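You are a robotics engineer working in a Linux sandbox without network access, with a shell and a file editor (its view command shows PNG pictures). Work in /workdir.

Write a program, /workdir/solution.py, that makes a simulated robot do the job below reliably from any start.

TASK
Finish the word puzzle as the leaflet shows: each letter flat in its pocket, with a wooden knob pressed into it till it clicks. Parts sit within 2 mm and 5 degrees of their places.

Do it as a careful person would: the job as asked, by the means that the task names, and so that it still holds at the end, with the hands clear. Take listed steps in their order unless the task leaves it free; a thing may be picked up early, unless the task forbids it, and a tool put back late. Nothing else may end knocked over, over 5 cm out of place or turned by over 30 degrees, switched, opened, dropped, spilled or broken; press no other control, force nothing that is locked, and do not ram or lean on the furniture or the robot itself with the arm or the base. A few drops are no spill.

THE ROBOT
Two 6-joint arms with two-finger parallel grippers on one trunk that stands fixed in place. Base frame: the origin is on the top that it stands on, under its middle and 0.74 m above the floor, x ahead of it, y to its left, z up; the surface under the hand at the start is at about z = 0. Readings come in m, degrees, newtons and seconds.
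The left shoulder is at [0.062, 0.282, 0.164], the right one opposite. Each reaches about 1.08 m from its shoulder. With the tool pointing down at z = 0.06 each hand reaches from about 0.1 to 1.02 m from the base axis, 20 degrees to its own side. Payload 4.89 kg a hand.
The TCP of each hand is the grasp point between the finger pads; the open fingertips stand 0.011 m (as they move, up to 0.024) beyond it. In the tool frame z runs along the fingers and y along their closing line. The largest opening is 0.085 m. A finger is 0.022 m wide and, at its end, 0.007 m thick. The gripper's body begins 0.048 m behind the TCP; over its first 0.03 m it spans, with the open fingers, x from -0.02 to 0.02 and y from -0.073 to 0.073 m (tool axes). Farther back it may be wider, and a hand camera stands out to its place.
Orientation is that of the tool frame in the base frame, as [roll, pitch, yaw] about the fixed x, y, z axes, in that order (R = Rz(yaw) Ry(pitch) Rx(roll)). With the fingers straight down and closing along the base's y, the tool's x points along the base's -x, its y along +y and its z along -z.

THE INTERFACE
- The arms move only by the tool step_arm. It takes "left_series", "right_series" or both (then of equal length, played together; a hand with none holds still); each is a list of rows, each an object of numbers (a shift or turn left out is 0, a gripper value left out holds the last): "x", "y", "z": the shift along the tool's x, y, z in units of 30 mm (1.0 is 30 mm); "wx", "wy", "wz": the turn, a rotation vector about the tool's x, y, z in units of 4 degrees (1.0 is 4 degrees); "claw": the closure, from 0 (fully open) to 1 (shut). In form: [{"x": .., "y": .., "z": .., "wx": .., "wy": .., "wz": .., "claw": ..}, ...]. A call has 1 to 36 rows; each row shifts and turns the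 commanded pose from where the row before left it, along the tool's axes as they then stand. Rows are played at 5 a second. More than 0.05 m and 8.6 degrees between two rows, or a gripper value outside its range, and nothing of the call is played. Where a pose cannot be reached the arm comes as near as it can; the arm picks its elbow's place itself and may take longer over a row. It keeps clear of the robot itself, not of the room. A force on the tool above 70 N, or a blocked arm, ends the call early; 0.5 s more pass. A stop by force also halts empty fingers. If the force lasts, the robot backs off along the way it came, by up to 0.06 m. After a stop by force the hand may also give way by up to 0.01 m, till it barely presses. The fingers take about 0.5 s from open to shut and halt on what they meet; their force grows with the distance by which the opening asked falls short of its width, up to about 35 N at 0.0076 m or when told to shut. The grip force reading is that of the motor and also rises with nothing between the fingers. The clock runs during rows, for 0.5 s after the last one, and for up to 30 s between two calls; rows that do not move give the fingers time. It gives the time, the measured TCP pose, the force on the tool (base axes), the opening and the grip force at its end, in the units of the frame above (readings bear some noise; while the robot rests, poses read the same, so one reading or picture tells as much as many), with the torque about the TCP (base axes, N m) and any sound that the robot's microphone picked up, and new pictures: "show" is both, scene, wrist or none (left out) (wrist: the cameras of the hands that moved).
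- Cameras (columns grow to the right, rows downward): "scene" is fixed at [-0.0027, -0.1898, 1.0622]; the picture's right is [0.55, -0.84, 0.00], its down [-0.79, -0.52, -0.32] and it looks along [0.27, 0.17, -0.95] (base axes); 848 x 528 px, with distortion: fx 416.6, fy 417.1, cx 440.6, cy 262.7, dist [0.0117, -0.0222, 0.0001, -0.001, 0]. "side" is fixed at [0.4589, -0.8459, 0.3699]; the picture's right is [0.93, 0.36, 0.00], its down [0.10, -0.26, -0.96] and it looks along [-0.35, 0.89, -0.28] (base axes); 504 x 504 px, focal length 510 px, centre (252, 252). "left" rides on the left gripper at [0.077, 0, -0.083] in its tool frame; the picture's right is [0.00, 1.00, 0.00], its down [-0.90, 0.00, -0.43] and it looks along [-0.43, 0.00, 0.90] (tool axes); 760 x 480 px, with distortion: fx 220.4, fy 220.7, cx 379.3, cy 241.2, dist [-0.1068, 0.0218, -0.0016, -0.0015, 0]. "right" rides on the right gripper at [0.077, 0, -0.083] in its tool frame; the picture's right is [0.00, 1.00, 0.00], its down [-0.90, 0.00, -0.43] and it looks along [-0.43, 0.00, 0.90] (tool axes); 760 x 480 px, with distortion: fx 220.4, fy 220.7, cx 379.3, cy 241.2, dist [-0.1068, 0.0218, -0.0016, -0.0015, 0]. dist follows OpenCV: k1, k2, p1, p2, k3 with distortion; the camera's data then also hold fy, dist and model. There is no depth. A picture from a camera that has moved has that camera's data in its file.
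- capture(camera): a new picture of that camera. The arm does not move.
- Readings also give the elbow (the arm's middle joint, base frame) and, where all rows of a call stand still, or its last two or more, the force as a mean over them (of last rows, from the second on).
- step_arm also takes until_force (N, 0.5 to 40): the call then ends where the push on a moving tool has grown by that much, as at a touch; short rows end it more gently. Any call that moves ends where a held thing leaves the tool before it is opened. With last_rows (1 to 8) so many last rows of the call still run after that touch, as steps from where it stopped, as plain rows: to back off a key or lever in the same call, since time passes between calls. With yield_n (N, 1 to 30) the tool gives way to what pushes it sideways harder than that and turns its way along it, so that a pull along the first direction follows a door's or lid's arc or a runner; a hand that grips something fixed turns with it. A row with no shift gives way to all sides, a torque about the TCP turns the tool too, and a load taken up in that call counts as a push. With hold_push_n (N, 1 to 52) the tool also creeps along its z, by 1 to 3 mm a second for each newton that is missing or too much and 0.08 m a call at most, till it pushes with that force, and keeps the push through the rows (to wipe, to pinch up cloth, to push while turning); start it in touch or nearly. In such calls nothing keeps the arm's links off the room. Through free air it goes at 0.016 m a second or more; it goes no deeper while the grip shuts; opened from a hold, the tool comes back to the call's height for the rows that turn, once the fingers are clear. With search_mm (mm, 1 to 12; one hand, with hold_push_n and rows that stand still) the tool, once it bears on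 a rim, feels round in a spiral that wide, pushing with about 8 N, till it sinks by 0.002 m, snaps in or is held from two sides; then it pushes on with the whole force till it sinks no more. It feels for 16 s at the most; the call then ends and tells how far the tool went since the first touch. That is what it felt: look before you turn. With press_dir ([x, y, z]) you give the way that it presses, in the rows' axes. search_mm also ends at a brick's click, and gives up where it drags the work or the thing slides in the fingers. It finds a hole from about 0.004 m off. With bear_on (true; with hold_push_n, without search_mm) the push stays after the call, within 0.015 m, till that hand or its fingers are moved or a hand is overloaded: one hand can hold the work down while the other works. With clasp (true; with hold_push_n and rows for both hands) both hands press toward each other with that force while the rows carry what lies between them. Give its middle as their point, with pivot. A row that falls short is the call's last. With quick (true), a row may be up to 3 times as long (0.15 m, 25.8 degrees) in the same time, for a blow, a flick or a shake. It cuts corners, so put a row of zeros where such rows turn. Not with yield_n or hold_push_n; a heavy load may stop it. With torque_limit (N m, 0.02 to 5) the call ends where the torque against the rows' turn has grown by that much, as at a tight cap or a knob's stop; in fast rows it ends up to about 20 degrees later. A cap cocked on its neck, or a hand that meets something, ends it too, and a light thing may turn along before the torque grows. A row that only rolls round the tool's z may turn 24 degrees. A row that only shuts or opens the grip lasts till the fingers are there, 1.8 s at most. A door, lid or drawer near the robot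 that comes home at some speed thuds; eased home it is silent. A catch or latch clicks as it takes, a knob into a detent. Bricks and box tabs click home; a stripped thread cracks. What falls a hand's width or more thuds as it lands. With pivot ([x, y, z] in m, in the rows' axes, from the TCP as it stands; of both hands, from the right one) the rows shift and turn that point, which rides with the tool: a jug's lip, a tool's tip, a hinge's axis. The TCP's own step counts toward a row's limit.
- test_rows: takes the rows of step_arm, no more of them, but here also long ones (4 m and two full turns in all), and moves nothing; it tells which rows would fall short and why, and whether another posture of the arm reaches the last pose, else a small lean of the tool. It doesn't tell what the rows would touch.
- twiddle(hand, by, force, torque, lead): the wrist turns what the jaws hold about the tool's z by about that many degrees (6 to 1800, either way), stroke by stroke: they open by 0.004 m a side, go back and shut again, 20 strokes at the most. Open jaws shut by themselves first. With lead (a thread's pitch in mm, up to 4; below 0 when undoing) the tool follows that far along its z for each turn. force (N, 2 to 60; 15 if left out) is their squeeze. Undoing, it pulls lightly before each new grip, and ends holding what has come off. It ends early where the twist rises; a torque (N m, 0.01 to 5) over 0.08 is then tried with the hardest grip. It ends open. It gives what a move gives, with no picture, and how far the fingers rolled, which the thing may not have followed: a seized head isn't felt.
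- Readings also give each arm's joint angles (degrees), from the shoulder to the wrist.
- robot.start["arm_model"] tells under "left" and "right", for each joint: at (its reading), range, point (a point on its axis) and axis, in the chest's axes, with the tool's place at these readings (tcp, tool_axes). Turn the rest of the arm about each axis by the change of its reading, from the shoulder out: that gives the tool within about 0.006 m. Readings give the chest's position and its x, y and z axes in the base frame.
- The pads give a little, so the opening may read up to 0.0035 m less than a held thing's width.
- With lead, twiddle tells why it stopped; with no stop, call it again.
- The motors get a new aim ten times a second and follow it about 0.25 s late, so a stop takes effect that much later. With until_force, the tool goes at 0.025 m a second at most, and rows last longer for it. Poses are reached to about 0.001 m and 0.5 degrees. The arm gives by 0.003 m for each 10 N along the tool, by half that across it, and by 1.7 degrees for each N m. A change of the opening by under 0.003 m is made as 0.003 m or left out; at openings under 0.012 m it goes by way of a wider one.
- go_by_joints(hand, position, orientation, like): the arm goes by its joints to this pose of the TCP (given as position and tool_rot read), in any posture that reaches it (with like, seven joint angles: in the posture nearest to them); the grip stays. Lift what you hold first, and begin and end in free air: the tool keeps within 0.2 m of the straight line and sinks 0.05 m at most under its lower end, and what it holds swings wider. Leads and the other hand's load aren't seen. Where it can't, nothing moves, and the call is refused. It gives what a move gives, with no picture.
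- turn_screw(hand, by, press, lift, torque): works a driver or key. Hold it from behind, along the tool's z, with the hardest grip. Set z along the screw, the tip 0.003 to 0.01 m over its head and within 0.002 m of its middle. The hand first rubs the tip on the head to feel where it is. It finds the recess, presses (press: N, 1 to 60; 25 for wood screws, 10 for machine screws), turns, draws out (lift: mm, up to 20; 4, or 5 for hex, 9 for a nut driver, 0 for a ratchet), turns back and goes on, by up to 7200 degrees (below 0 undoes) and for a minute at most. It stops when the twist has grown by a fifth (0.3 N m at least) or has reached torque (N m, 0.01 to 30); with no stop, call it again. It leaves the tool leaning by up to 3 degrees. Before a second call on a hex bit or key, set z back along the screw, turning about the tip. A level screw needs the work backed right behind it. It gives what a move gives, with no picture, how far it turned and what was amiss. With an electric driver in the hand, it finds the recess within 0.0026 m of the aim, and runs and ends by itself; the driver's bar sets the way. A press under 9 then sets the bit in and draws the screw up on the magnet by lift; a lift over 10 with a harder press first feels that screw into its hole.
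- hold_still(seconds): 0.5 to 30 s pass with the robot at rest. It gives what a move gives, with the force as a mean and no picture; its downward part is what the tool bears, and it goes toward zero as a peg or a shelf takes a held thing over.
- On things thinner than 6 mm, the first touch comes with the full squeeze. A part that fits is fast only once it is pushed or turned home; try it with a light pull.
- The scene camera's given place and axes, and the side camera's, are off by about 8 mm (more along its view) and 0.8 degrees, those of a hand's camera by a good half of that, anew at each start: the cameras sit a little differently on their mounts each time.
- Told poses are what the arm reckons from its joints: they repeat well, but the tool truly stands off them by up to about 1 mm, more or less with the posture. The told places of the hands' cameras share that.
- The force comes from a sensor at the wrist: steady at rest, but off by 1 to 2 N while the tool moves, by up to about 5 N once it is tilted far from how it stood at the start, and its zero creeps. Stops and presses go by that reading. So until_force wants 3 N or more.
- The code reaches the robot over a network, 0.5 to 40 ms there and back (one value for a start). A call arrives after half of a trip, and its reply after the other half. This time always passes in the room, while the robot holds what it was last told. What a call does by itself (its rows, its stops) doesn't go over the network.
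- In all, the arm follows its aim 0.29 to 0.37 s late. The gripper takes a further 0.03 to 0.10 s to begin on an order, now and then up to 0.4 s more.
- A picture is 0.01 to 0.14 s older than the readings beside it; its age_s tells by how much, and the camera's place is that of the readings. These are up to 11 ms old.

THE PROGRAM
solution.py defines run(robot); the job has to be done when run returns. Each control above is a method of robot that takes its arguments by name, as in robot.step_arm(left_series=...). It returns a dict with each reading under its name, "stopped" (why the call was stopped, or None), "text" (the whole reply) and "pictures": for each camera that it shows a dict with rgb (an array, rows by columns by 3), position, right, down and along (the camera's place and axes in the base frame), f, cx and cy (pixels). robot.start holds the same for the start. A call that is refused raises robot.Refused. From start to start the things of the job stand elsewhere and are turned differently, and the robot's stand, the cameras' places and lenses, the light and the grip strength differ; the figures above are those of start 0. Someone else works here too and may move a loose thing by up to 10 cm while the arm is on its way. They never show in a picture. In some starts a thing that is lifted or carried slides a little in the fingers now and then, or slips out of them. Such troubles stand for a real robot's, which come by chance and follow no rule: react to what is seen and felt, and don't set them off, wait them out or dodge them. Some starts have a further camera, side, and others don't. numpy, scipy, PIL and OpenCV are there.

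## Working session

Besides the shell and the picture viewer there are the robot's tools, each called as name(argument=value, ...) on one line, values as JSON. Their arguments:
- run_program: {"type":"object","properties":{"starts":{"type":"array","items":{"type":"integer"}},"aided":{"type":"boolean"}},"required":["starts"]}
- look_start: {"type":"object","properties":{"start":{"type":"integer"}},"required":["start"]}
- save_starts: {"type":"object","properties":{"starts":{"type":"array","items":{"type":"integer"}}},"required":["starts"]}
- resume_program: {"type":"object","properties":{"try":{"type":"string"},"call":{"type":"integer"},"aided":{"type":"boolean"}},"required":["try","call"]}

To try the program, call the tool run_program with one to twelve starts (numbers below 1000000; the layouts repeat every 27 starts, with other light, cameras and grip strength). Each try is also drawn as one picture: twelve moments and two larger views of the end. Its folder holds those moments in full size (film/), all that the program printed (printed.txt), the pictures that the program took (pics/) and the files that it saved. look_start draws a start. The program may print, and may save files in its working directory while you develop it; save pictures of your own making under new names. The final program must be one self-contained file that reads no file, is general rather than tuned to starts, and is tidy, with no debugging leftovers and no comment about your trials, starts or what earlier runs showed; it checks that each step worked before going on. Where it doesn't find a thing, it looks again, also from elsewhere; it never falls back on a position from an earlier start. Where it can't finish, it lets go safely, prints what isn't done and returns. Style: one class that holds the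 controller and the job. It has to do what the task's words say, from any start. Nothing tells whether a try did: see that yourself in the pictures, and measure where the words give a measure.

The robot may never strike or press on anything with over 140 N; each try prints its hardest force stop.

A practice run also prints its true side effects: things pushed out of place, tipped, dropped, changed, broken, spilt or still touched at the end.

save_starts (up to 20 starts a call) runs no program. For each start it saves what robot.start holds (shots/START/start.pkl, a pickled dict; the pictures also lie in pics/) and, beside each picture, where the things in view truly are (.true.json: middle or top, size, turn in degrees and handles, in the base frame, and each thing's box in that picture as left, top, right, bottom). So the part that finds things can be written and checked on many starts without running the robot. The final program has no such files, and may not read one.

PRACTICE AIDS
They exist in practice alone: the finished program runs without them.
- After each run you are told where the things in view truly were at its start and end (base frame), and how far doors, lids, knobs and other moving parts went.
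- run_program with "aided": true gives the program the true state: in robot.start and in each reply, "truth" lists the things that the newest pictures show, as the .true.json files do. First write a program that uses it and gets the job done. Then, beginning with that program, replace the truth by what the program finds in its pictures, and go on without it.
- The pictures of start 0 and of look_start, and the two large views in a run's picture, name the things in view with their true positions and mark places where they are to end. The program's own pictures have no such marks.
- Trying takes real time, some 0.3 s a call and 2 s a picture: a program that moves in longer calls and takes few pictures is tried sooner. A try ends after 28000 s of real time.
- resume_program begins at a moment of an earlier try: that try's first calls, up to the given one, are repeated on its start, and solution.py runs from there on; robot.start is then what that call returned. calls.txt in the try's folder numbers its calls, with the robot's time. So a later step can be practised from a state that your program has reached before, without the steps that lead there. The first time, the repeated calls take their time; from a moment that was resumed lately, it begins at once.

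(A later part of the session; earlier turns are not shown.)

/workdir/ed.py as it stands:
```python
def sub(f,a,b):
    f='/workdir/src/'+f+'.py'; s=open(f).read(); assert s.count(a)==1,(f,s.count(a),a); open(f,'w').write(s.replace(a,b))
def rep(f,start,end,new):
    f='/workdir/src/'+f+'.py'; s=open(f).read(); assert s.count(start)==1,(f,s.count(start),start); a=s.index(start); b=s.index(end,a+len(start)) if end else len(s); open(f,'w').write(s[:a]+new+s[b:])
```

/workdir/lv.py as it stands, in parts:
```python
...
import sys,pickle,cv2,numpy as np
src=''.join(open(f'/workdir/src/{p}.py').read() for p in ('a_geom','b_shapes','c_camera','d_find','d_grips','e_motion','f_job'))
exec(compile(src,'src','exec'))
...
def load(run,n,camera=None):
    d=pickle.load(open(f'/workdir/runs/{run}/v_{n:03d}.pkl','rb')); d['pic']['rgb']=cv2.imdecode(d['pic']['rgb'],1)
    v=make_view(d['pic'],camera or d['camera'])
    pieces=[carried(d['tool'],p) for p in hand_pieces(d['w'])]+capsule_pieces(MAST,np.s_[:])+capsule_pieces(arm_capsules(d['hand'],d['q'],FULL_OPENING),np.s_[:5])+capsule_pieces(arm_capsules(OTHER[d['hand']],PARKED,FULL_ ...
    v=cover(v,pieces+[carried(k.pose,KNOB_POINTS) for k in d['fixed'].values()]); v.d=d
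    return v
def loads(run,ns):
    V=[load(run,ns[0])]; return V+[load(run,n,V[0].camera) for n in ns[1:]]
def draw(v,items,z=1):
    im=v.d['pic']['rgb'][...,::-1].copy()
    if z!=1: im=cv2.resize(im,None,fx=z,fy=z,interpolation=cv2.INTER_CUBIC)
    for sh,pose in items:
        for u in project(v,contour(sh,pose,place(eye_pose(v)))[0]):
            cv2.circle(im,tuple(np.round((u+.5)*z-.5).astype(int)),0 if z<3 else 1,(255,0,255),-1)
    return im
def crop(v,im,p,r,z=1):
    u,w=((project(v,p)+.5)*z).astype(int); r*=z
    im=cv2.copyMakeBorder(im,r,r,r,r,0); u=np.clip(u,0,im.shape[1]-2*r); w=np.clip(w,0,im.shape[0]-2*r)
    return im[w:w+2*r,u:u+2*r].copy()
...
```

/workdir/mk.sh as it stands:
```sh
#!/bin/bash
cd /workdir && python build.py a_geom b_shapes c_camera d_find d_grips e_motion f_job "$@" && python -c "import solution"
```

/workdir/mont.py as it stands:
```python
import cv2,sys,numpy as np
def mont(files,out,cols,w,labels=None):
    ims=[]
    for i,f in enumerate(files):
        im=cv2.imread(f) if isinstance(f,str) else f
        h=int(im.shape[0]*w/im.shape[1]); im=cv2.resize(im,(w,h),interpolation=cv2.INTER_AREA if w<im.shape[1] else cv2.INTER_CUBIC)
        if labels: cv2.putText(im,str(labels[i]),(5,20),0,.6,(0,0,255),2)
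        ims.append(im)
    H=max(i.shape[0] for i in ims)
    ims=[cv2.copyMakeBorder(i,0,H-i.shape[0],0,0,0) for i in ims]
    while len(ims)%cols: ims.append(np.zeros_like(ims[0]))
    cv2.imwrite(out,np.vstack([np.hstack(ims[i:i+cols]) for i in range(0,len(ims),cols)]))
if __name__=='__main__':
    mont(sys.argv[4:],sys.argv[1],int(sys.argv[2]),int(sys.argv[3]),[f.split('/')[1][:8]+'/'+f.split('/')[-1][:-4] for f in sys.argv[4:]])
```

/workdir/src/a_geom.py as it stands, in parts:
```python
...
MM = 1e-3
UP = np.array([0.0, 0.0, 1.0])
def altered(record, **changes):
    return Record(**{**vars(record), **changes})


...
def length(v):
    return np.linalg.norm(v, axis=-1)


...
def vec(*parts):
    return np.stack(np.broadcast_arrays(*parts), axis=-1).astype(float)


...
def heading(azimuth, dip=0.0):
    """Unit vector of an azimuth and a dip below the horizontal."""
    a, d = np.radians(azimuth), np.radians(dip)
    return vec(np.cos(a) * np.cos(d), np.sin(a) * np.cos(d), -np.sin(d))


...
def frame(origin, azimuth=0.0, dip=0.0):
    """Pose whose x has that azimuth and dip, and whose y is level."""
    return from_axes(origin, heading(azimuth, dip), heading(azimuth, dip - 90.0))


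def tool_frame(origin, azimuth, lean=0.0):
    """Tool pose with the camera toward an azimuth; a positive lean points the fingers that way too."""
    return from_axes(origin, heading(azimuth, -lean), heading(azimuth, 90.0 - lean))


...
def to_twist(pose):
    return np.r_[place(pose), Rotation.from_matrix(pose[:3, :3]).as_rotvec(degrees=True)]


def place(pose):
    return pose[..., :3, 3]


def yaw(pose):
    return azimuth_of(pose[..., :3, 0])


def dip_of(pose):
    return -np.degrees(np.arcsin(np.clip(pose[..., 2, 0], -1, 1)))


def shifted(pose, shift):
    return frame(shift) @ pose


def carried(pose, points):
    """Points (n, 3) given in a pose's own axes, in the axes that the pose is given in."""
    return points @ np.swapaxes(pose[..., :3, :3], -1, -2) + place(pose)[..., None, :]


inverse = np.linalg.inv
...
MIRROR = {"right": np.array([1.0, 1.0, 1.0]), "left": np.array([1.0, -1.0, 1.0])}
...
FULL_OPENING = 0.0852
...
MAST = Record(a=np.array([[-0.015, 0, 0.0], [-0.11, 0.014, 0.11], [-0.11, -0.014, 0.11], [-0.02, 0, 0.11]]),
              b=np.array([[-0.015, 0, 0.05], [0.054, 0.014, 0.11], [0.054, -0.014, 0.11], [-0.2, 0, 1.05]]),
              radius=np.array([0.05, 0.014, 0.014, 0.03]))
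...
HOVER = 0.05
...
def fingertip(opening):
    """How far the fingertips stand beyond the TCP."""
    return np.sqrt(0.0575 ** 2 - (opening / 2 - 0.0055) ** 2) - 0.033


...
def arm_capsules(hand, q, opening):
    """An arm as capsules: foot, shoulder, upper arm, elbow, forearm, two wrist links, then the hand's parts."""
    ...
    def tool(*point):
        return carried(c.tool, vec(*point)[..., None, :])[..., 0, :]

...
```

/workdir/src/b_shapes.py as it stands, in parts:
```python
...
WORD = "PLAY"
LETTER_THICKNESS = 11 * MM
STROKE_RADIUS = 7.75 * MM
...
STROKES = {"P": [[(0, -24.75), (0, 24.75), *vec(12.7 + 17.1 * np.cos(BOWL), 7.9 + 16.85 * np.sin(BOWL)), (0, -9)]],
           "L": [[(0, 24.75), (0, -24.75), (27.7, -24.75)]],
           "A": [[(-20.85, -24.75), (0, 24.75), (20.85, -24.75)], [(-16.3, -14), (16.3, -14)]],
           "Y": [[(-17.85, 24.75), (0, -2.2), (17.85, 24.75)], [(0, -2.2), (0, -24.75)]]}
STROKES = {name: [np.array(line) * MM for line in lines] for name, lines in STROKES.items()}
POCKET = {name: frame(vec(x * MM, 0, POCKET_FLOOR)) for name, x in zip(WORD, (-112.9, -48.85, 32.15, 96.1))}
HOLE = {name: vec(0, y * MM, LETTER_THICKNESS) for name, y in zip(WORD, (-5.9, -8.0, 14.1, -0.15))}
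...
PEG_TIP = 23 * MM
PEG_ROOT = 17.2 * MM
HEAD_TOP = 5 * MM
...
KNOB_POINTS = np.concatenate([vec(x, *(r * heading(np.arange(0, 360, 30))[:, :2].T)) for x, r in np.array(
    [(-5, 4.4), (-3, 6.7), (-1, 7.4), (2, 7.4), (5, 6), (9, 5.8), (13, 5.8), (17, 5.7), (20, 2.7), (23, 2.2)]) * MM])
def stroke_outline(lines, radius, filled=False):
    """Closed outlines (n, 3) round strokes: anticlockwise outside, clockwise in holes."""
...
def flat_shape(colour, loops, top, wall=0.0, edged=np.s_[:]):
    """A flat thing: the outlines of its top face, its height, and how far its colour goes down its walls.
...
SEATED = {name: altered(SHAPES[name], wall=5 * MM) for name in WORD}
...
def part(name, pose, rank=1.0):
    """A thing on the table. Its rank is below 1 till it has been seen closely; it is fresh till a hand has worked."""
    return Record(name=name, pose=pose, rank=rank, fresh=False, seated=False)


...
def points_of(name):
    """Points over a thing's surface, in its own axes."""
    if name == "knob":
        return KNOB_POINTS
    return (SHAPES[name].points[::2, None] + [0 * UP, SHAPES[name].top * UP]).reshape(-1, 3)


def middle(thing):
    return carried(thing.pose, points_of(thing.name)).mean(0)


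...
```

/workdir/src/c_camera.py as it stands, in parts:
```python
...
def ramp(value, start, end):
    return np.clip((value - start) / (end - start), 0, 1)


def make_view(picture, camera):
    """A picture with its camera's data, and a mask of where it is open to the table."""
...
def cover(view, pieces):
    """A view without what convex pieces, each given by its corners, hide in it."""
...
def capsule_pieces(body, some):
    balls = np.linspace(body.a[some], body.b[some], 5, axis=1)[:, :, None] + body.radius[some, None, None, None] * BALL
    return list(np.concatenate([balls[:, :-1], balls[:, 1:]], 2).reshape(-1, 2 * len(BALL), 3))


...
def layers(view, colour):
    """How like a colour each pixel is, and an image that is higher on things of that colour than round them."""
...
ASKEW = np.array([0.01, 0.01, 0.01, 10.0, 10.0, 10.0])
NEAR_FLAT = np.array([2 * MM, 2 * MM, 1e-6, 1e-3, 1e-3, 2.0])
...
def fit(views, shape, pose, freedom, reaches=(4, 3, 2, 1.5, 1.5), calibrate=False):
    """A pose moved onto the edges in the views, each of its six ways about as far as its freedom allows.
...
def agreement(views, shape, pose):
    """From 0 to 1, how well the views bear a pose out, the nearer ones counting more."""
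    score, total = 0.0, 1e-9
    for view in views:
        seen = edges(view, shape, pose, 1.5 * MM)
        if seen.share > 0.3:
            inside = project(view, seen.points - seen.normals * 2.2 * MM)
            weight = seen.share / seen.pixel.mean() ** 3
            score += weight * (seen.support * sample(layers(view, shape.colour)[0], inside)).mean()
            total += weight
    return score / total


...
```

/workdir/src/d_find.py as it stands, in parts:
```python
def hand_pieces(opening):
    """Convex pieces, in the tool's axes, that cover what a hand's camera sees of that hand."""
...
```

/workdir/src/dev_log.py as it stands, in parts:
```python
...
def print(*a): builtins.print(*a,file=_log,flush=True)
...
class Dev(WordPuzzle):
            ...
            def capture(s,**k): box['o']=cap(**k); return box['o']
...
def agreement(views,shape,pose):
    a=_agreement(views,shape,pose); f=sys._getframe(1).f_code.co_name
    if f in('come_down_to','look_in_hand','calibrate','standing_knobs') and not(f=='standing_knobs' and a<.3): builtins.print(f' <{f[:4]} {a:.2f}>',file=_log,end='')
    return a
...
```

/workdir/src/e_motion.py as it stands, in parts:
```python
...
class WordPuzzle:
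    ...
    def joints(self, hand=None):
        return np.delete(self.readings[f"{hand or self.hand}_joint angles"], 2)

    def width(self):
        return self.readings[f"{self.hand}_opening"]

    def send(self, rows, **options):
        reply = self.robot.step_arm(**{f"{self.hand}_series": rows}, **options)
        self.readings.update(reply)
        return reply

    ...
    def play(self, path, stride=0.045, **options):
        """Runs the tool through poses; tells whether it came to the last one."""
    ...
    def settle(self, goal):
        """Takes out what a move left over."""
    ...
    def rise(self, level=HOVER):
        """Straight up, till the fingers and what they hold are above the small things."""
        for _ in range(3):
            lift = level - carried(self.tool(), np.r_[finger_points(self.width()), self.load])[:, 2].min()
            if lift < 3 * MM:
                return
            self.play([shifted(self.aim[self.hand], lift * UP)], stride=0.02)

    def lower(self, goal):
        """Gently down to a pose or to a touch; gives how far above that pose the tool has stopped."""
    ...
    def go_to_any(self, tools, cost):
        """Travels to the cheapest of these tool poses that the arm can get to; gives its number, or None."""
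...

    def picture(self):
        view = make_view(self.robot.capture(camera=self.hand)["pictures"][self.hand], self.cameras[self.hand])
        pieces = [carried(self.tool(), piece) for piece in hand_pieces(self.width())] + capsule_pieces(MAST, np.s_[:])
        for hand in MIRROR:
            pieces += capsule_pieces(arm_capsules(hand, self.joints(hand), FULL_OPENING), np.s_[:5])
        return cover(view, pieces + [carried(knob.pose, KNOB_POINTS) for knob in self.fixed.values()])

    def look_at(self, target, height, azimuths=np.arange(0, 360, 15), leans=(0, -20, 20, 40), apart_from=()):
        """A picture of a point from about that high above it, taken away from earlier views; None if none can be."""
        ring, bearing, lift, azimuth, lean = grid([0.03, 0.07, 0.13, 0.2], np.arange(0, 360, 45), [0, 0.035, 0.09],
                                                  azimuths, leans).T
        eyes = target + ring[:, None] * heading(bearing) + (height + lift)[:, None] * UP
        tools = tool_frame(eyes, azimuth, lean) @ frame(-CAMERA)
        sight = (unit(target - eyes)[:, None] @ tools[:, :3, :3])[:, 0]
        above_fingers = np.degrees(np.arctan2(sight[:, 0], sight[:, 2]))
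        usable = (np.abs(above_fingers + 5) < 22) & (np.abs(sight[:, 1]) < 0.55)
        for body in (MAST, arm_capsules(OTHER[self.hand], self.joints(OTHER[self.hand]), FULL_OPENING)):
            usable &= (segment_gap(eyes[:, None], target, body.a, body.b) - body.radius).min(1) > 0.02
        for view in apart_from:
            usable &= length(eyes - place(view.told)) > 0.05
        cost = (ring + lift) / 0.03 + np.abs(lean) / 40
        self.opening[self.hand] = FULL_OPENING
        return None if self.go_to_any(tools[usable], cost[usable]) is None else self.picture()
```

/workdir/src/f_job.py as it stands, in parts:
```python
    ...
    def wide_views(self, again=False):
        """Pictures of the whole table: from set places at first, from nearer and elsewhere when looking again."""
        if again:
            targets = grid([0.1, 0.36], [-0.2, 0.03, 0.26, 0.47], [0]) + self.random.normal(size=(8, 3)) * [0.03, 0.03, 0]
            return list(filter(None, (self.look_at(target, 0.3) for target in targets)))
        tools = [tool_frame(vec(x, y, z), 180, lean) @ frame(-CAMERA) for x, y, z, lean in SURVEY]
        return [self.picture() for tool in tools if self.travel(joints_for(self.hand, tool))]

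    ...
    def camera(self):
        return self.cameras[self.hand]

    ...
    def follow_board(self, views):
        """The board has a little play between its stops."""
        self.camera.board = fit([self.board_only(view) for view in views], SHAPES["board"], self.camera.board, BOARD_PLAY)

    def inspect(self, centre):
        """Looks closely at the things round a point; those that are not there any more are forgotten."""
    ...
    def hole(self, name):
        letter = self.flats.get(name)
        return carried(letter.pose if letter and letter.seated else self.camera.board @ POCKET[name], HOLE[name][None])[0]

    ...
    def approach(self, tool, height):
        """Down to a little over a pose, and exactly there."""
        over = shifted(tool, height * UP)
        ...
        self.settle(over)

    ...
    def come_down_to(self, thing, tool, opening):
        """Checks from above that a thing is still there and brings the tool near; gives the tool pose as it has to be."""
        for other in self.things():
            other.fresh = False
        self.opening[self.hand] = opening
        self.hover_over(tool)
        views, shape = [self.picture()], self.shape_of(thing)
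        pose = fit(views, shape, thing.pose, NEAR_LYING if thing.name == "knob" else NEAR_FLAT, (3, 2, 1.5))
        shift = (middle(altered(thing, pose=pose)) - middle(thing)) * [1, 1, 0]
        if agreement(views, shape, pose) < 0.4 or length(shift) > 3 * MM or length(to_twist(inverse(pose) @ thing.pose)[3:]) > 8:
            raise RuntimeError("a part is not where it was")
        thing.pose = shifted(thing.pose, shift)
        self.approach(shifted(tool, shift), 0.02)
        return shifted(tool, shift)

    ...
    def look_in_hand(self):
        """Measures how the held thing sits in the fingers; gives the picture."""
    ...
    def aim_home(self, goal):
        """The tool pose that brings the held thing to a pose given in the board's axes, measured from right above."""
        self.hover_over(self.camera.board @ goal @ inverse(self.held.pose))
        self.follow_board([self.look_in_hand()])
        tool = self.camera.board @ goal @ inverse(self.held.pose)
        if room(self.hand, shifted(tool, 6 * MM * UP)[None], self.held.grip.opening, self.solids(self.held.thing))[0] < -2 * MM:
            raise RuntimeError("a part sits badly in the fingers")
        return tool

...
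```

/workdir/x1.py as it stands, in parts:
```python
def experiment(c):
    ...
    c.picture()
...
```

View /workdir/v/a.png

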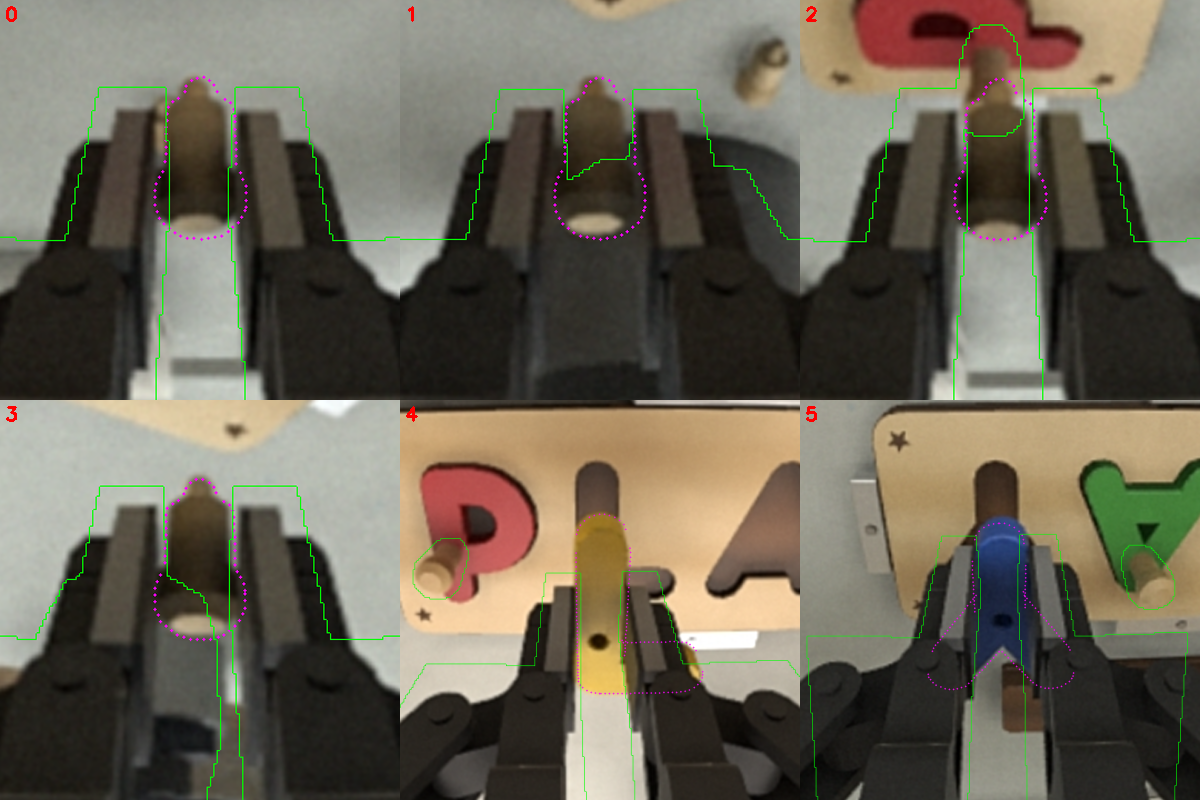

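```bash
cd /workdir && cat > e1.py <<'E'
from ed import *
rep('e_motion','    def picture(self):','    def look_at(','''    def picture(self):
        """A picture without what the hand itself hides."""
        view = make_view(self.robot.capture(camera=self.hand)["pictures"][self.hand], self.cameras[self.hand])
        return cover(view, [carried(self.tool(), piece) for piece in hand_pieces(self.width())])

    def table_view(self, view):
        """A picture just taken, without the robot and the knobs that are done."""
        pieces = capsule_pieces(MAST, np.s_[:]) + [carried(knob.pose, KNOB_POINTS) for knob in self.fixed.values()]
        for hand in MIRROR:
            pieces += capsule_pieces(arm_capsules(hand, self.joints(hand), FULL_OPENING), np.s_[:5])
        return cover(view, pieces)

''')
sub('e_motion','is None else self.picture()','is None else self.table_view(self.picture())')
sub('f_job','[self.picture() for tool in tools','[self.table_view(self.picture()) for tool in tools')
sub('f_job','views, shape = [self.picture()], self','views, shape = [self.table_view(self.picture())], self')
sub('f_job','self.follow_board([self.look_in_hand()])','self.follow_board([self.table_view(self.look_in_hand())])')
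sub('c_camera','seen.share > 0.3','seen.share > 0.18')
E
python e1.py && python xp.py 015_start1 23 x1.py
```

```text
resume at call 73
```

resume_program(try="015_start1", call=73, aided=true)

```text
start 1: the program ran to its end; ended at 345 s after 171 calls; force stops 0; side effects: puzzle p knob is still touched; picture: runs/017_start1/film.png
truly, at the start (base frame, m): red letter middle [0.113, -0.002, 0.006], turned 92.0 degrees; yellow letter middle [0.456, 0.186, 0.006], turned 177.0 degrees; green letter middle [0.445, 0.444, 0.006], turned 171.0 degrees; blue letter middle [0.342, -0.01, 0.006], turned -152.0 degrees; wooden knob middle [0.23, 0.002, 0.006], turned -126.0 degrees; wooden knob middle [0.154, 0.325, 0.006], turned -108.0 degrees; wooden knob middle [0.243, 0.166, 0.016], turned -32.0 degrees; wooden knob middle [0.271, 0.448, 0.006], turned -148.0 degrees; leaflet middle [0.629, 0.234, 0.133], turned -98.0 degrees; knob block middle [0.385, 0.21, 0.009], turned -90.0 degrees; white supply box middle [0.35, 0.71, 0.028], turned -87.0 degrees; puzzle board middle [0.265, 0.21, 0.006], turned -90.0 degrees; brown supply box middle [0.62, 0.73, 0.05], turned -85.0 degrees; brown supply box middle [0.36, -0.29, 0.028], turned -94.0 degrees
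truly, at the end (base frame, m): red letter middle [0.265, 0.307, 0.049], turned -93.0 degrees; yellow letter middle [0.456, 0.186, 0.006], turned 177.0 degrees; green letter middle [0.445, 0.444, 0.006], turned 171.0 degrees; blue letter middle [0.342, -0.01, 0.006], turned -152.0 degrees; wooden knob middle [0.26, 0.324, 0.064], turned -18.0 degrees; wooden knob middle [0.154, 0.325, 0.006], turned -108.0 degrees; wooden knob middle [0.281, 0.182, 0.011], turned 65.0 degrees; wooden knob middle [0.271, 0.448, 0.006], turned -148.0 degrees; puzzle board middle [0.265, 0.21, 0.006], turned -90.0 degrees; knob block middle [0.385, 0.21, 0.009], turned -90.0 degrees; leaflet middle [0.629, 0.234, 0.133], turned -98.0 degrees; white supply box middle [0.35, 0.71, 0.028], turned -87.0 degrees
CRASH ~~~~~~~~~~~~~^^
  File "solution.py", line 1588, in look_in_hand
    try: return super().look_in_hand()
                ~~~~~~~~~~~~~~~~~~~~^^
  File "solution.py", line 1343, in look_in_hand
    raise RuntimeError("a part has shifted in the fingers")
RuntimeError: a part has shifted in the fingers

done  t 344.9 pics 27
```

```bash
cd /workdir && grep -e RES -e "in hand" runs/017_start1/log.txt | sed 's/  */ /g' | cut -c1-200
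```

```text
 <look 0.96> <look 0.95> in hand v24 w14.4 [-0.1 0.7 0. 0. -0.2 1.8] knob(261.3,324.6,88.9 y60.2 d88.1) [err [0.4 0.9 0.9] tyaw -20.0 tilt 1]
RES 0 0 [-0.3 0.2 2.6] [-0.2 0.2 -0.3] [0.9 0.6 0.3] [ 0.1 0.3 -1. ] [ 0.5 -1.7 7.3] [-58.5 213.5 50. ]
RES -6 0 [-6. 0.4 3.1] [-6.8 -0. -1.3] [0.9 0.6 0.4] [-6.6 0.1 -1.4] [ 0.7 -1.4 7.1] [-111.1 166.3 50. ]
RES -4 0 [-4.2 0.1 3.1] [-4.1 0.2 -1.6] [0.5 0.6 0.4] [-4. 0.4 -1.7] [ 0.4 -1.7 7.2] [-75.1 202.4 20. ]
RES -3 0 [-3.1 -0.3 3. ] [-3.4 0.3 -0.5] [0.2 0.4 0.9] [-3.3 0.3 -1.1] [ 0.4 -1.7 6.7] [-61.2 163.6 40. ]
RES -2 0 [-2. -0.2 1.9] [-2.5 -0. 0.3] [-0.2 0.2 1.1] [-2.8 0.6 -0.8] [-0.5 0.5 6.7] [-11.3 196.9 30. ]
RES -1 0 [-0.8 -0.1 3.2] [-1.4 0.4 -0.4] [0.2 0.2 1. ] [-1.4 0.7 -0.6] [-0. -1.6 7.3] [-50.1 183. -0. ]
RES 0 0 [1. 0.8 3.3] [0.5 1.1 2.1] [0.5 0.8 1.1] [ 0.8 1.6 -0.2] [-0.1 1.5 4.8] [-55.7 155.2 50. ]
RES 1 0 [-0.3 0.3 2.7] [ 1.1 1.1 -0. ] [0.3 0.6 0.4] [ 1.2 1.5 -0.2] [-0. -1.6 7. ] [-64. 185.7 30. ]
RES 2 0 [ 2.2 -0.1 3.3] [ 1.7 1. -0.2] [0.2 1.1 0.8] [ 1.9 1.1 -0.3] [-0. -1.6 7.3] [-75.1 202.4 50. ]
RES 3 0 [3.1 0.3 3. ] [2.5 1. 0.2] [-0.1 1.2 0.6] [ 2.6 1.1 -0. ] [-0.1 -1.4 7.2] [-94.6 213.4 40. ]
RES 4 0 [3.6 0.9 3.3] [3.8 0.8 0.5] [0.2 1. 0.5] [3.9 1.1 0.1] [ 0. -2. 9.] [-152.9 282.7 80. ]
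RES 6 0 [ 6.8 -0.1 3.1] [6.4 0.6 1.2] [ 0.1 1.1 -0.2] [6.4 1.1 0.7] [ 0.1 -2. 6.9] [-122.3 219. 70. ]
RES 0 -5 [ 0.2 -4.7 3.3] [ 0.1 -4.2 2.6] [0.9 1.3 0.6] [ 0. -3.4 1.7] [0.3 0.7 7.1] [-97.5 307.7 20. ]
RES 0 -3 [ 0.5 -2.1 2.9] [ 0. -1.7 1.7] [1. 0.8 0.4] [ 0.2 -1.5 1.5] [ 0.9 -1. 6.9] [-119.5 232.8 60. ]
RES 0 -2 [ 0.2 -1.7 3.1] [-0.1 -1.2 2.1] [1.1 0.6 0.3] [ 0.2 -1. 1.9] [ 0.6 -1.3 6.8] [-111.2 238.4 60. ]
RES 0 -1 [-0.3 -0.6 2.6] [ 0.2 -0.8 1.1] [0.8 0.6 0.1] [ 0.5 -0.6 0.7] [ 0.4 -1.3 6.8] [-130.7 249.5 90. ]
RES 0 0 [0.2 0.1 3.1] [-0.1 -0.1 0.7] [0.6 0.5 0. ] [0.2 0.2 0.4] [ 0.4 -1.4 6.7] [-147.3 238.3 80. ]
RES 0 1 [0.3 1.9 3.8] [0.2 1.6 0.9] [ 1.1 0.5 -0.2] [ 0.7 1.6 -0.2] [ 0.6 -2. 8.5] [-166.8 285.5 100. ]
RES 0 2 [0.5 2.3 3.4] [ 0.4 2.1 -0.4] [0.8 0.8 0.3] [ 0.6 2.4 -0.6] [ 0.5 -1.6 6.8] [-125.2 277.2 70. ]
RES 0 3 [0.3 2.9 2.9] [ 0. 2.4 -0.7] [1. 0.5 0.4] [ 0.2 2.5 -0.9] [ 0.4 -1.8 6.8] [-91.9 263.4 70. ]
RES 0 5 [-0.2 4.9 3.2] [-0.1 4.4 -0. ] [ 0.9 0.5 -0.2] [ 0.8 3.7 -1.7] [ 0.9 -3.1 7.1] [-261. 210.5 130. ]
RES 0 0 [0.1 0.1 3. ] [ 0.3 1.2 -0.7] [0.7 1.9 0.6] [ 0.5 1.6 -1.1] [ 0.3 -0.4 6.9] [-152.8 210.6 60. ]
 <look 0.34> <look 0.29> in hand v26 w14.4 [-0.3 0.7 -0. -0. 0.1 2. ] knob(260.8,325.4,73.8 y67.5 d88.1) [err [0.9 1.7 0.8] tyaw -18.0 tilt 4]
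```

```bash
cd /workdir && cat > x1.py <<'E'
def experiment(c):
    goal=frame(c.hole('P')+PEG_TIP*UP,yaw(c.tool()@c.held.pose),90)
    tool=c.aim_home(inverse(c.camera.board)@goal)
    R=frame(0*UP,yaw(tool))[:3,:3]
    c.approach(tool,6*MM)
    for r in (5,4,3.2,2.5,1.8,1.0,0):
      for x,y in [(-r,0),(r,0),(0,-r),(0,r)][:4 if r else 1]:
        t=shifted(tool,R@vec(x,y,0)*MM)
        c.play([shifted(t,3*MM*UP)]); c.settle(shifted(t,3*MM*UP))
        p0=(place(c.tool())-place(tool))@R*1e3
        c.lower(shifted(t,-4*MM*UP)); p1=(place(c.tool())-place(tool))@R*1e3; f1=np.array(c.readings['right_wrist_force'])@R
        c.play([shifted(c.tool(),5*MM*UP)])
        T=c.robot.capture(camera='right')['truth']
        print('RES',x,y,p0,p1,f1,*[(np.array(t['centre'])*1e3,t['yaw'],t['tilt']) for t in T if 'red l' in t['name'] or ('wooden knob' in t['name'] and t['centre'][2]>.03)])
    c.rise()
E
python xp.py 015_start1 23 x1.py
```

```text
resume at call 73
```

resume_program(try="015_start1", call=73, aided=true)

```text
start 1: the program ran to its end; ended at 333 s after 191 calls; force stops 0; side effects: puzzle p knob is still touched; picture: runs/018_start1/film.png
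truly, at the start (base frame, m): red letter middle [0.113, -0.002, 0.006], turned 92.0 degrees; yellow letter middle [0.456, 0.186, 0.006], turned 177.0 degrees; green letter middle [0.445, 0.444, 0.006], turned 171.0 degrees; blue letter middle [0.342, -0.01, 0.006], turned -152.0 degrees; wooden knob middle [0.23, 0.002, 0.006], turned -126.0 degrees; wooden knob middle [0.154, 0.325, 0.006], turned -108.0 degrees; wooden knob middle [0.243, 0.166, 0.016], turned -32.0 degrees; wooden knob middle [0.271, 0.448, 0.006], turned -148.0 degrees; leaflet middle [0.629, 0.234, 0.133], turned -98.0 degrees; knob block middle [0.385, 0.21, 0.009], turned -90.0 degrees; white supply box middle [0.35, 0.71, 0.028], turned -87.0 degrees; puzzle board middle [0.265, 0.21, 0.006], turned -90.0 degrees; brown supply box middle [0.62, 0.73, 0.05], turned -85.0 degrees; brown supply box middle [0.36, -0.29, 0.028], turned -94.0 degrees
truly, at the end (base frame, m): red letter middle [0.265, 0.309, 0.046], turned -90.0 degrees; yellow letter middle [0.456, 0.186, 0.006], turned 177.0 degrees; green letter middle [0.445, 0.444, 0.006], turned 171.0 degrees; blue letter middle [0.342, -0.01, 0.006], turned -152.0 degrees; wooden knob middle [0.259, 0.324, 0.063], turned -18.0 degrees; wooden knob middle [0.154, 0.325, 0.006], turned -108.0 degrees; wooden knob middle [0.281, 0.182, 0.012], turned 77.0 degrees; wooden knob middle [0.271, 0.448, 0.006], turned -148.0 degrees; puzzle board middle [0.265, 0.211, 0.006], turned -90.0 degrees; knob block middle [0.385, 0.21, 0.009], turned -90.0 degrees; leaflet middle [0.629, 0.234, 0.133], turned -98.0 degrees; white supply box middle [0.35, 0.71, 0.028], turned -87.0 degrees
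done  t 333.5 pics 25
```

```bash
cd /workdir && grep -h -e RES $(ls -d runs/*_start1 | tail -1)/log.txt | sed -e 's/  */ /g' -e 's/array//g' | cut -c1-200
```

```text
RES -5 0 [-4.3 -0.2 3.3] [-4.3 -0.3 1.6] [0.9 0.3 0.5] (([266., 308., 11.]), -90.0, 0) (([256., 325., 35.]), -19.0, 1)
RES 5 0 [ 5.2 -0.5 2.2] [ 5.5 -0.4 1.4] [0.9 0.4 0.5] (([266., 308., 11.]), -90.0, 0) (([264., 320., 35.]), -19.0, 1)
RES 0 -5 [-0.5 -5.2 2.8] [-0.6 -5.2 1.6] [1. 0.4 0.6] (([266., 308., 11.]), -90.0, 0) (([256., 319., 35.]), -19.0, 1)
RES 0 5 [-0.2 4.9 2.2] [-0.4 5.4 1.6] [0.6 0.2 0.1] (([266., 308., 11.]), -90.0, 0) (([262., 327., 35.]), -19.0, 1)
RES -4 0 [-4.3 -0.4 3.2] [-4. -0.1 1.6] [1.1 0.4 0.7] (([266., 309., 11.]), -90.0, 0) (([256., 325., 35.]), -19.0, 1)
RES 4 0 [4.1 0.2 3.1] [4.3 0.2 1.4] [1. 0.7 1.1] (([266., 309., 11.]), -90.0, 0) (([263., 321., 35.]), -19.0, 1)
RES 0 -4 [-0.4 -3.6 3. ] [-0.2 -3.6 1.5] [1.1 0.3 0.9] (([266., 309., 11.]), -90.0, 0) (([257., 320., 35.]), -19.0, 1)
RES 0 4 [-0.4 3.8 3.9] [-0.2 3.9 1.7] [1.1 0.6 0.3] (([266., 309., 11.]), -90.0, 0) (([262., 326., 35.]), -19.0, 2)
RES -3.2 0 [-3.4 -0.2 2.9] [-2.9 -0.1 1.4] [1.2 0.9 0.4] (([266., 309., 11.]), -90.0, 0) (([257., 325., 35.]), -19.0, 1)
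RES 3.2 0 [ 3.3 -0.5 2.7] [ 3.4 -0.5 1.4] [1. 0.5 0.6] (([266., 309., 11.]), -90.0, 0) (([262., 320., 35.]), -19.0, 2)
RES 0 -3.2 [-0.1 -2.9 2.8] [-0.3 -2.9 1.4] [1.2 0.9 0.2] (([266., 309., 11.]), -90.0, 0) (([258., 321., 35.]), -19.0, 2)
RES 0 3.2 [0.3 2.4 3. ] [ 0.4 2.5 -0.2] [0.8 0.4 0.2] (([266., 310., 15.]), -90.0, 0) (([261., 325., 34.]), -19.0, 3)
RES -2.5 0 [-2.3 -0.1 3. ] [-2.3 -0.1 -0.3] [0.7 0.8 0.7] (([263., 309., 15.]), -89.0, 1) (([257., 324., 34.]), -19.0, 3)
RES 2.5 0 [2.2 0.1 3.2] [ 2.2 -0.2 1.1] [0.2 0. 0.2] (([267., 307., 18.]), -90.0, 5) (([261., 322., 35.]), -19.0, 3)
RES 0 -2.5 [ 0.3 -2.7 3.7] [ 0.4 -1.7 -0.2] [0.5 1.6 0.8] (([263., 307., 18.]), -92.0, 7) (([258., 322., 34.]), -19.0, 4)
RES 0 2.5 [1.1 2.8 2.2] [ 0.5 2. -0.9] [0.8 0.4 0.2] (([266., 310., 16.]), -90.0, 0) (([261., 325., 33.]), -19.0, 4)
RES -1.8 0 [-1.9 -0.6 2.9] [-1.6 -0.1 -1.7] [ 0.7 -0.7 4.5] (([263., 310., 13.]), -89.0, 0) (([257., 324., 31.]), -19.0, 3)
RES 1.8 0 [1.8 0.3 3.1] [ 2.2 -0.1 -1.5] [ 0.8 -0.8 4.5] (([266., 308., 13.]), -89.0, 0)
RES 0 -1.8 [ 0.7 -1.5 2.7] [ 0.6 -1.5 -1.5] [ 2.5 -0.1 4.4] (([263., 307., 12.]), -90.0, 0)
RES 0 1.8 [-0.5 1.5 2.6] [ 0.3 1.7 -1.4] [0.9 1.1 0.4] (([266., 310., 16.]), -90.0, 0) (([260., 324., 33.]), -19.0, 3)
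RES -1.0 0 [-0.9 0.5 2.2] [-1.4 0.4 -1.1] [0.9 0.8 0.4] (([264., 310., 16.]), -89.0, 0) (([258., 324., 33.]), -18.0, 3)
RES 1.0 0 [ 0.7 -0.2 2.9] [ 0.5 0. -1.3] [0.6 0.7 0.3] (([265., 308., 16.]), -89.0, 0) (([260., 323., 33.]), -18.0, 3)
RES 0 -1.0 [-0. -0.6 2.1] [ 0. -0.9 -1.3] [0.5 0.6 0.4] (([264., 308., 16.]), -89.0, 0) (([259., 322., 33.]), -18.0, 3)
RES 0 1.0 [0.1 1.2 3.5] [0.2 0.8 0.6] [0.7 0.9 0.1] (([265., 309., 18.]), -90.0, 4) (([260., 324., 35.]), -18.0, 3)
RES 0 0 [-0. -0.2 3.4] [ 0.1 -0.2 -1.6] [ 0.6 -0.4 4.4] (([264., 308., 13.]), -90.0, 0)
```

```bash
cd /workdir
cat > x2.py <<'E'
def tr(c):
    T=c.robot.capture(camera='right')['truth']
    return [(np.array(t['centre'])*1e3,t['yaw'],t['tilt']) for t in T if 'red l' in t['name'] or ('wooden knob' in t['name'] and t['centre'][2]>.02)]
def experiment(c):
    c.inspect(c.hole('P')); knob=[k for k in c.knobs if dip_of(k.pose)>70][0]
    hole=c.hole('P'); print('hole',hole*1e3,'head',place(knob.pose)*1e3)
    top=hole+(PEG_ROOT+HEAD_TOP)*UP; top[:2]=place(knob.pose)[:2]
    tools=tool_frame(top,np.arange(0,360,15))@frame(-fingertip(0.0)*UP)
    c.opening['right']=0.0
    tool=tools[c.go_to_any(shifted(tools,HOVER*UP),np.zeros(len(tools)))]
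    c.approach(tool,.011); print('RES before',tr(c)); c.lower(shifted(tool,-3*MM*UP)); print('RES touch',place(c.tool())*1e3,tr(c))
    for force in (8,8,14,20,26,32,38,44,50):
        off=((hole-place(c.tool()))*[1,1,0])@c.tool()[:3,:3]/.03/3
        r=c.send([dict(x=off[0],y=off[1])]*3+[{}]*4,hold_push_n=force)
        print('RES',force,place(c.tool())*1e3,np.array(r['right_wrist_force']),r.get('heard'),tr(c))
        if r.get('heard'): break
    c.aim['right']=c.tool(); c.rise(); print('RES',tr(c))
E
python xp.py 015_start2 30 x2.py
```

```text
resume at call 107
```

resume_program(try="015_start2", call=107, aided=true)

```text
start 2: the program ran to its end; ended at 195 s after 24 calls; force stops 0; side effects: none; picture: runs/019_start2/film.png
truly, at the start (base frame, m): red letter middle [0.046, -0.095, 0.006], turned -77.0 degrees; yellow letter middle [0.083, 0.203, 0.006], turned 25.0 degrees; green letter middle [0.287, 0.325, 0.006], turned 72.0 degrees; blue letter middle [0.378, -0.126, 0.006], turned -7.0 degrees; wooden knob middle [0.103, -0.118, 0.006], turned -122.0 degrees; wooden knob middle [0.365, 0.214, 0.006], turned -136.0 degrees; wooden knob middle [0.399, 0.043, 0.006], turned -82.0 degrees; wooden knob middle [0.399, 0.141, 0.006], turned -26.0 degrees; leaflet middle [0.572, 0.09, 0.133], turned -83.0 degrees; brown supply box middle [0.57, 0.58, 0.05], turned -85.0 degrees; knob block middle [0.335, 0.06, 0.009], turned -90.0 degrees
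truly, at the end (base frame, m): red letter middle [0.215, 0.158, 0.011], turned -89.0 degrees; yellow letter middle [0.083, 0.203, 0.006], turned 25.0 degrees; green letter middle [0.287, 0.325, 0.006], turned 72.0 degrees; blue letter middle [0.378, -0.126, 0.006], turned -7.0 degrees; wooden knob middle [0.209, 0.173, 0.024], turned -104.0 degrees; wooden knob middle [0.365, 0.214, 0.006], turned -136.0 degrees; wooden knob middle [0.399, 0.043, 0.006], turned -82.0 degrees; wooden knob middle [0.399, 0.141, 0.006], turned -26.0 degrees; puzzle board middle [0.215, 0.06, 0.006], turned -90.0 degrees; knob block middle [0.335, 0.06, 0.009], turned -90.0 degrees; leaflet middle [0.572, 0.09, 0.133], turned -83.0 degrees; white supply box middle [0.3, 0.56, 0.028], turned -87.0 degrees
done  t 194.8 pics 34
```

```bash
cd /workdir && grep -h -e RES -e hole -e "knob(" $(ls -d runs/*_start2 | tail -1)/log.txt | sed -e 's/  */ /g' -e 's/array//g' | cut -c1-200
```

```text
 knob(209.5,177.7,37.4 y-118.9 d83.8) [err [-1. 1.8 0.4] tyaw -105.0 tilt 11]
hole [209. 173.7 16. ] head [209.5 177.7 37.4]
RES before [(([215., 158., 11.]), -89.0, 0), (([210., 175., 28.]), -105.0, 11)]
RES touch [210.1 178.4 66.5] [(([215., 158., 11.]), -89.0, 0), (([210., 175., 28.]), -104.0, 11)]
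RES 8 [209.1 173.7 65.9] [-0.1 0.4 7. ] None [(([215., 158., 11.]), -89.0, 0), (([209., 173., 27.]), -104.0, 2)]
RES 8 [209.3 173.9 65.7] [-0.3 0.2 7.4] None [(([215., 158., 11.]), -89.0, 0), (([209., 173., 27.]), -104.0, 2)]
RES 14 [209.2 173.5 62.4] [-0.7 -1. 12.6] snap [(([215., 158., 11.]), -89.0, 0), (([209., 173., 24.]), -104.0, 1)]
RES [(([215., 158., 11.]), -89.0, 0), (([209., 173., 24.]), -104.0, 1)]
```

```bash
cd /workdir && cat > u4.py <<'E'
from lv import *
ims=[]
for run,n in [('015_start0',44),('015_start11',39),('015_start26',37),('015_start26',61),('015_start2',47)]:
    v=load(run,n); pose=fit([v],SEATED['L'],v.camera.board@POCKET['L'],NEAR_FLAT); p=middle(part('L',pose))
    print(agreement([v],SEATED['L'],pose),agreement([v],altered(SEATED['L'],wall=0),pose))
    ims.append(crop(v,draw(v,[(SEATED['L'],pose)],3),p,75,3))
    like=cv2.resize(layers(v,'L')[0],None,fx=3,fy=3,interpolation=1); ims.append(crop(v,np.dstack([(like*255).astype(np.uint8)]*3),p,75,3))
mont(ims[::2]+ims[1::2],'v/a.png',5,300)
E
python u4.py
```

```text
0.7497403872518994 0.5953491839226506
0.6512384137031214 0.6405373186024893
0.7748897728277746 0.5873195450713936
0.5929866589262245 0.5650600218140583
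0.6758235753859342 0.6058532128995018
```

View /workdir/v/a.png

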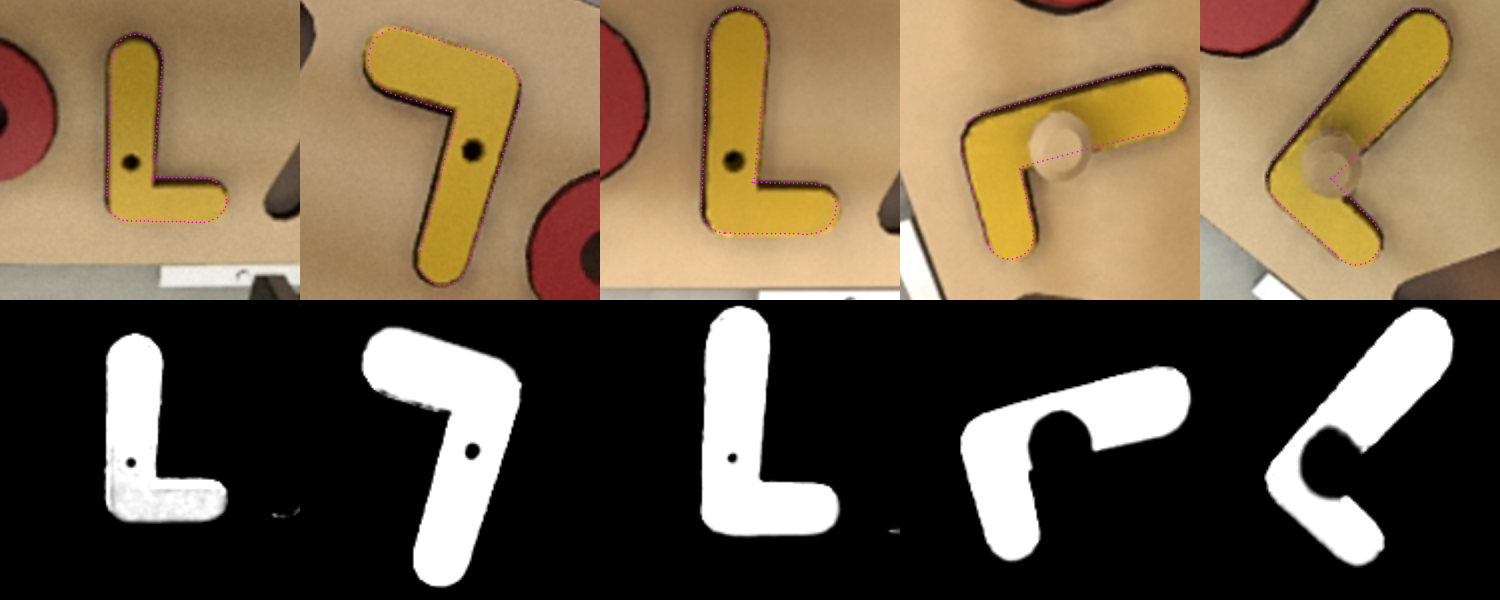

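```bash
cd /workdir && cat > sets.py <<'E'
from lv import *
import re,glob
COL=dict(P='red l',L='yellow l',A='green l',Y='blue l')
def true_letter(truth,name):
    T=[t for t in truth or [] if COL[name] in t['name']]
    if T: t=T[0]; return frame(np.array(t['centre']),t['yaw'])@frame(vec(-dict(P=.0149,L=.01385).get(name,0),0,-.0055)),t
    return None,None
def inspections(pat):
    for f in sorted(glob.glob(f'runs/{pat}/log.txt')):
        run=f.split('/')[1]
        for m in re.finditer(r'inspect \[([^\]]*)\] v(\d+)-(\d+)',open(f).read()):
            yield run,np.array(m[1].split(),float)*MM,list(range(int(m[2]),int(m[3])+1))
def meta(run,n):
    return pickle.load(open(f'/workdir/runs/{run}/v_{n:03d}.pkl','rb'))
E
cat > u5.py <<'E'
from sets import *
import lv
G=lv.__dict__
old=G['layers']
A,B=float(sys.argv[1]),float(sys.argv[2])
def layers2(view,colour):
    if colour.endswith('top') and colour not in view.layers:
        like=old(view,colour[0])[0]
        bright=cv2.dilate(view.light-3*(like<0.8),np.ones((9,9)))
        f=like*ramp(view.light-bright,A,B); view.layers[colour]=f,f
    return old(view,colour)
G['layers']=layers2
TOP={n:flat_shape(n+' top',stroke_outline(STROKES[n],STROKE_RADIUS)+[HOLE[n]*[1,1,0]+2.85*MM*heading(np.arange(360,0,-30))],LETTER_THICKNESS) for n in WORD}
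R={n:[] for n in WORD}
for run,c,ns in inspections('01[45]*'):
    if not ns: continue
    d=meta(run,ns[-1]); b=d['camera'].board
    for n in WORD:
        tp,t=true_letter(d['truth'],n)
        if t and abs(t['centre'][2]-.011)<.0006 and t['tilt']<1 and length((t['centre']-c)[:2])<.03 and n not in d['fixed'] and len(R[n])<12:
            if any('wooden knob' in k['name'] and k['centre'][2]>.02 and length((k['centre']-c)[:2])<.04 for k in d['truth']): continue
            V=loads(run,ns); h=b@POCKET[n]; M=frame(points_of(n).mean(0)*[1,1,0])
            p=fit(V,TOP[n],h,ASKEW,(3,2,1.5,1.5)); q=fit(V,TOP[n],h,NEAR_FLAT,(3,2,1.5,1.5)); o=fit(V,SEATED[n],h,ASKEW,(3,2,1.5,1.5))
            R[n].append(1); print(run,ns[0],n,'%.2f %.2f'%(agreement(V,TOP[n],p),agreement(V,TOP[n],q)),to_twist(inverse(h@M)@p@M)*[1e3,1e3,1e3,1,1,1],'old',(to_twist(inverse(h@M)@o@M)*[1e3,1e3,1e3,1,1,1])[2:5])
E
python u5.py -0.9 -0.3
```

```text
014_start2 15 P 0.95 0.95 [ 0.05 -0.65  0.43  1.52 -0.38 -0.52] old [0.64 0.35 0.83]
014_start2 35 L 0.95 0.95 [ 0.    0.54  0.76  0.83 -1.01 -0.26] old [ 1.87 -0.18  1.94]
014_start2 74 A 0.95 0.95 [-0.18  0.3   0.08  0.19  0.07 -0.15] old [0.46 0.15 1.97]
014_start2 82 A 0.94 0.94 [ 1.04 -1.06 -0.29  1.12 -0.53  0.32] old [0.73 1.06 0.18]
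014_start3 16 P 0.95 0.95 [-0.49  0.59  0.52  1.73 -0.67 -1.1 ] old [1.36 2.37 1.83]
015_start0 20 P 0.94 0.94 [ 0.06 -0.21 -0.47  1.57  0.19 -2.78] old [0.28 3.51 0.49]
015_start0 40 L 0.95 0.95 [-0.29 -0.03 -0.33  0.8   0.68  1.11] old [0.79 0.42 2.55]
015_start0 66 L 0.94 0.94 [ 0.35  0.89  0.95  0.59 -2.33 -0.81] old [ 1.85 -2.04  6.03]
015_start1 16 P 0.93 0.93 [-0.27  0.28  0.19  1.1  -0.15 -0.36] old [ 0.22  2.34 -3.21]
015_start1 40 L 0.94 0.94 [ 0.08  1.14  0.77  1.05  0.55 -0.65] old [ 0.94 -1.04  2.58]
015_start1 80 A 0.94 0.94 [-0.39 -0.34  0.41  1.19  0.11  0.2 ] old [ 0.67  2.66 -0.57]
015_start1 106 Y 0.95 0.95 [ 0.03  0.41 -0.73  0.98 -0.54  0.12] old [-0.26  1.8  -2.33]
015_start11 16 P 0.94 0.94 [ 0.08  0.24  0.67  2.32  2.03 -0.22] old [0.99 1.12 0.84]
015_start11 35 L 0.92 0.92 [ 0.89 -0.69 -0.78  0.55 -1.31  0.8 ] old [4.24 6.6  4.1 ]
015_start11 43 L 0.94 0.94 [-1.3   0.42  0.01  3.81 -0.85 -0.88] old [1.5  2.9  2.81]
015_start2 16 P 0.95 0.94 [-0.58 -1.15  0.05  1.23 -1.1  -0.45] old [ 0.34 -0.73 -2.86]
015_start2 39 L 0.94 0.94 [-0.05  0.47  0.61  0.98 -0.95 -0.49] old [ 1.43 -1.65  2.14]
015_start2 58 A 0.95 0.95 [ 0.22 -0.09 -0.2   0.82 -0.7  -0.34] old [ 0.23 -0.75 -0.85]
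015_start2 93 Y 0.95 0.95 [ 0.32 -0.44 -1.09  0.55  0.85 -0.71] old [-0.78  0.72  0.2 ]
015_start2 131 Y 0.95 0.95 [ 0.01  0.3  -1.21  0.18 -0.63  0.02] old [-1.06  0.8  -0.21]
015_start2 148 Y 0.95 0.95 [ 0.13  0.47 -1.2   1.04  0.14  0.03] old [-0.96  1.77  1.01]
015_start26 16 P 0.94 0.94 [-0.35  0.48 -0.33  1.14 -1.15 -0.2 ] old [0.02 2.21 4.31]
015_start26 37 L 0.95 0.94 [ 0.09  0.14  0.63  3.68 -1.44  1.14] old [ 2.57 -0.32  3.79]
015_start26 41 L 0.95 0.95 [-1.06 -0.23 -0.6   2.45 -0.81 -0.39] old [ 0.45 -1.42 -0.02]
015_start3 16 P 0.95 0.95 [-0.68 -0.07  0.22  2.64 -0.07 -0.76] old [1.51 5.7  3.43]
015_start3 37 P 0.92 0.92 [-0.05 -0.14  0.38  1.41  0.86 -1.09] old [0.74 1.77 0.4 ]
```

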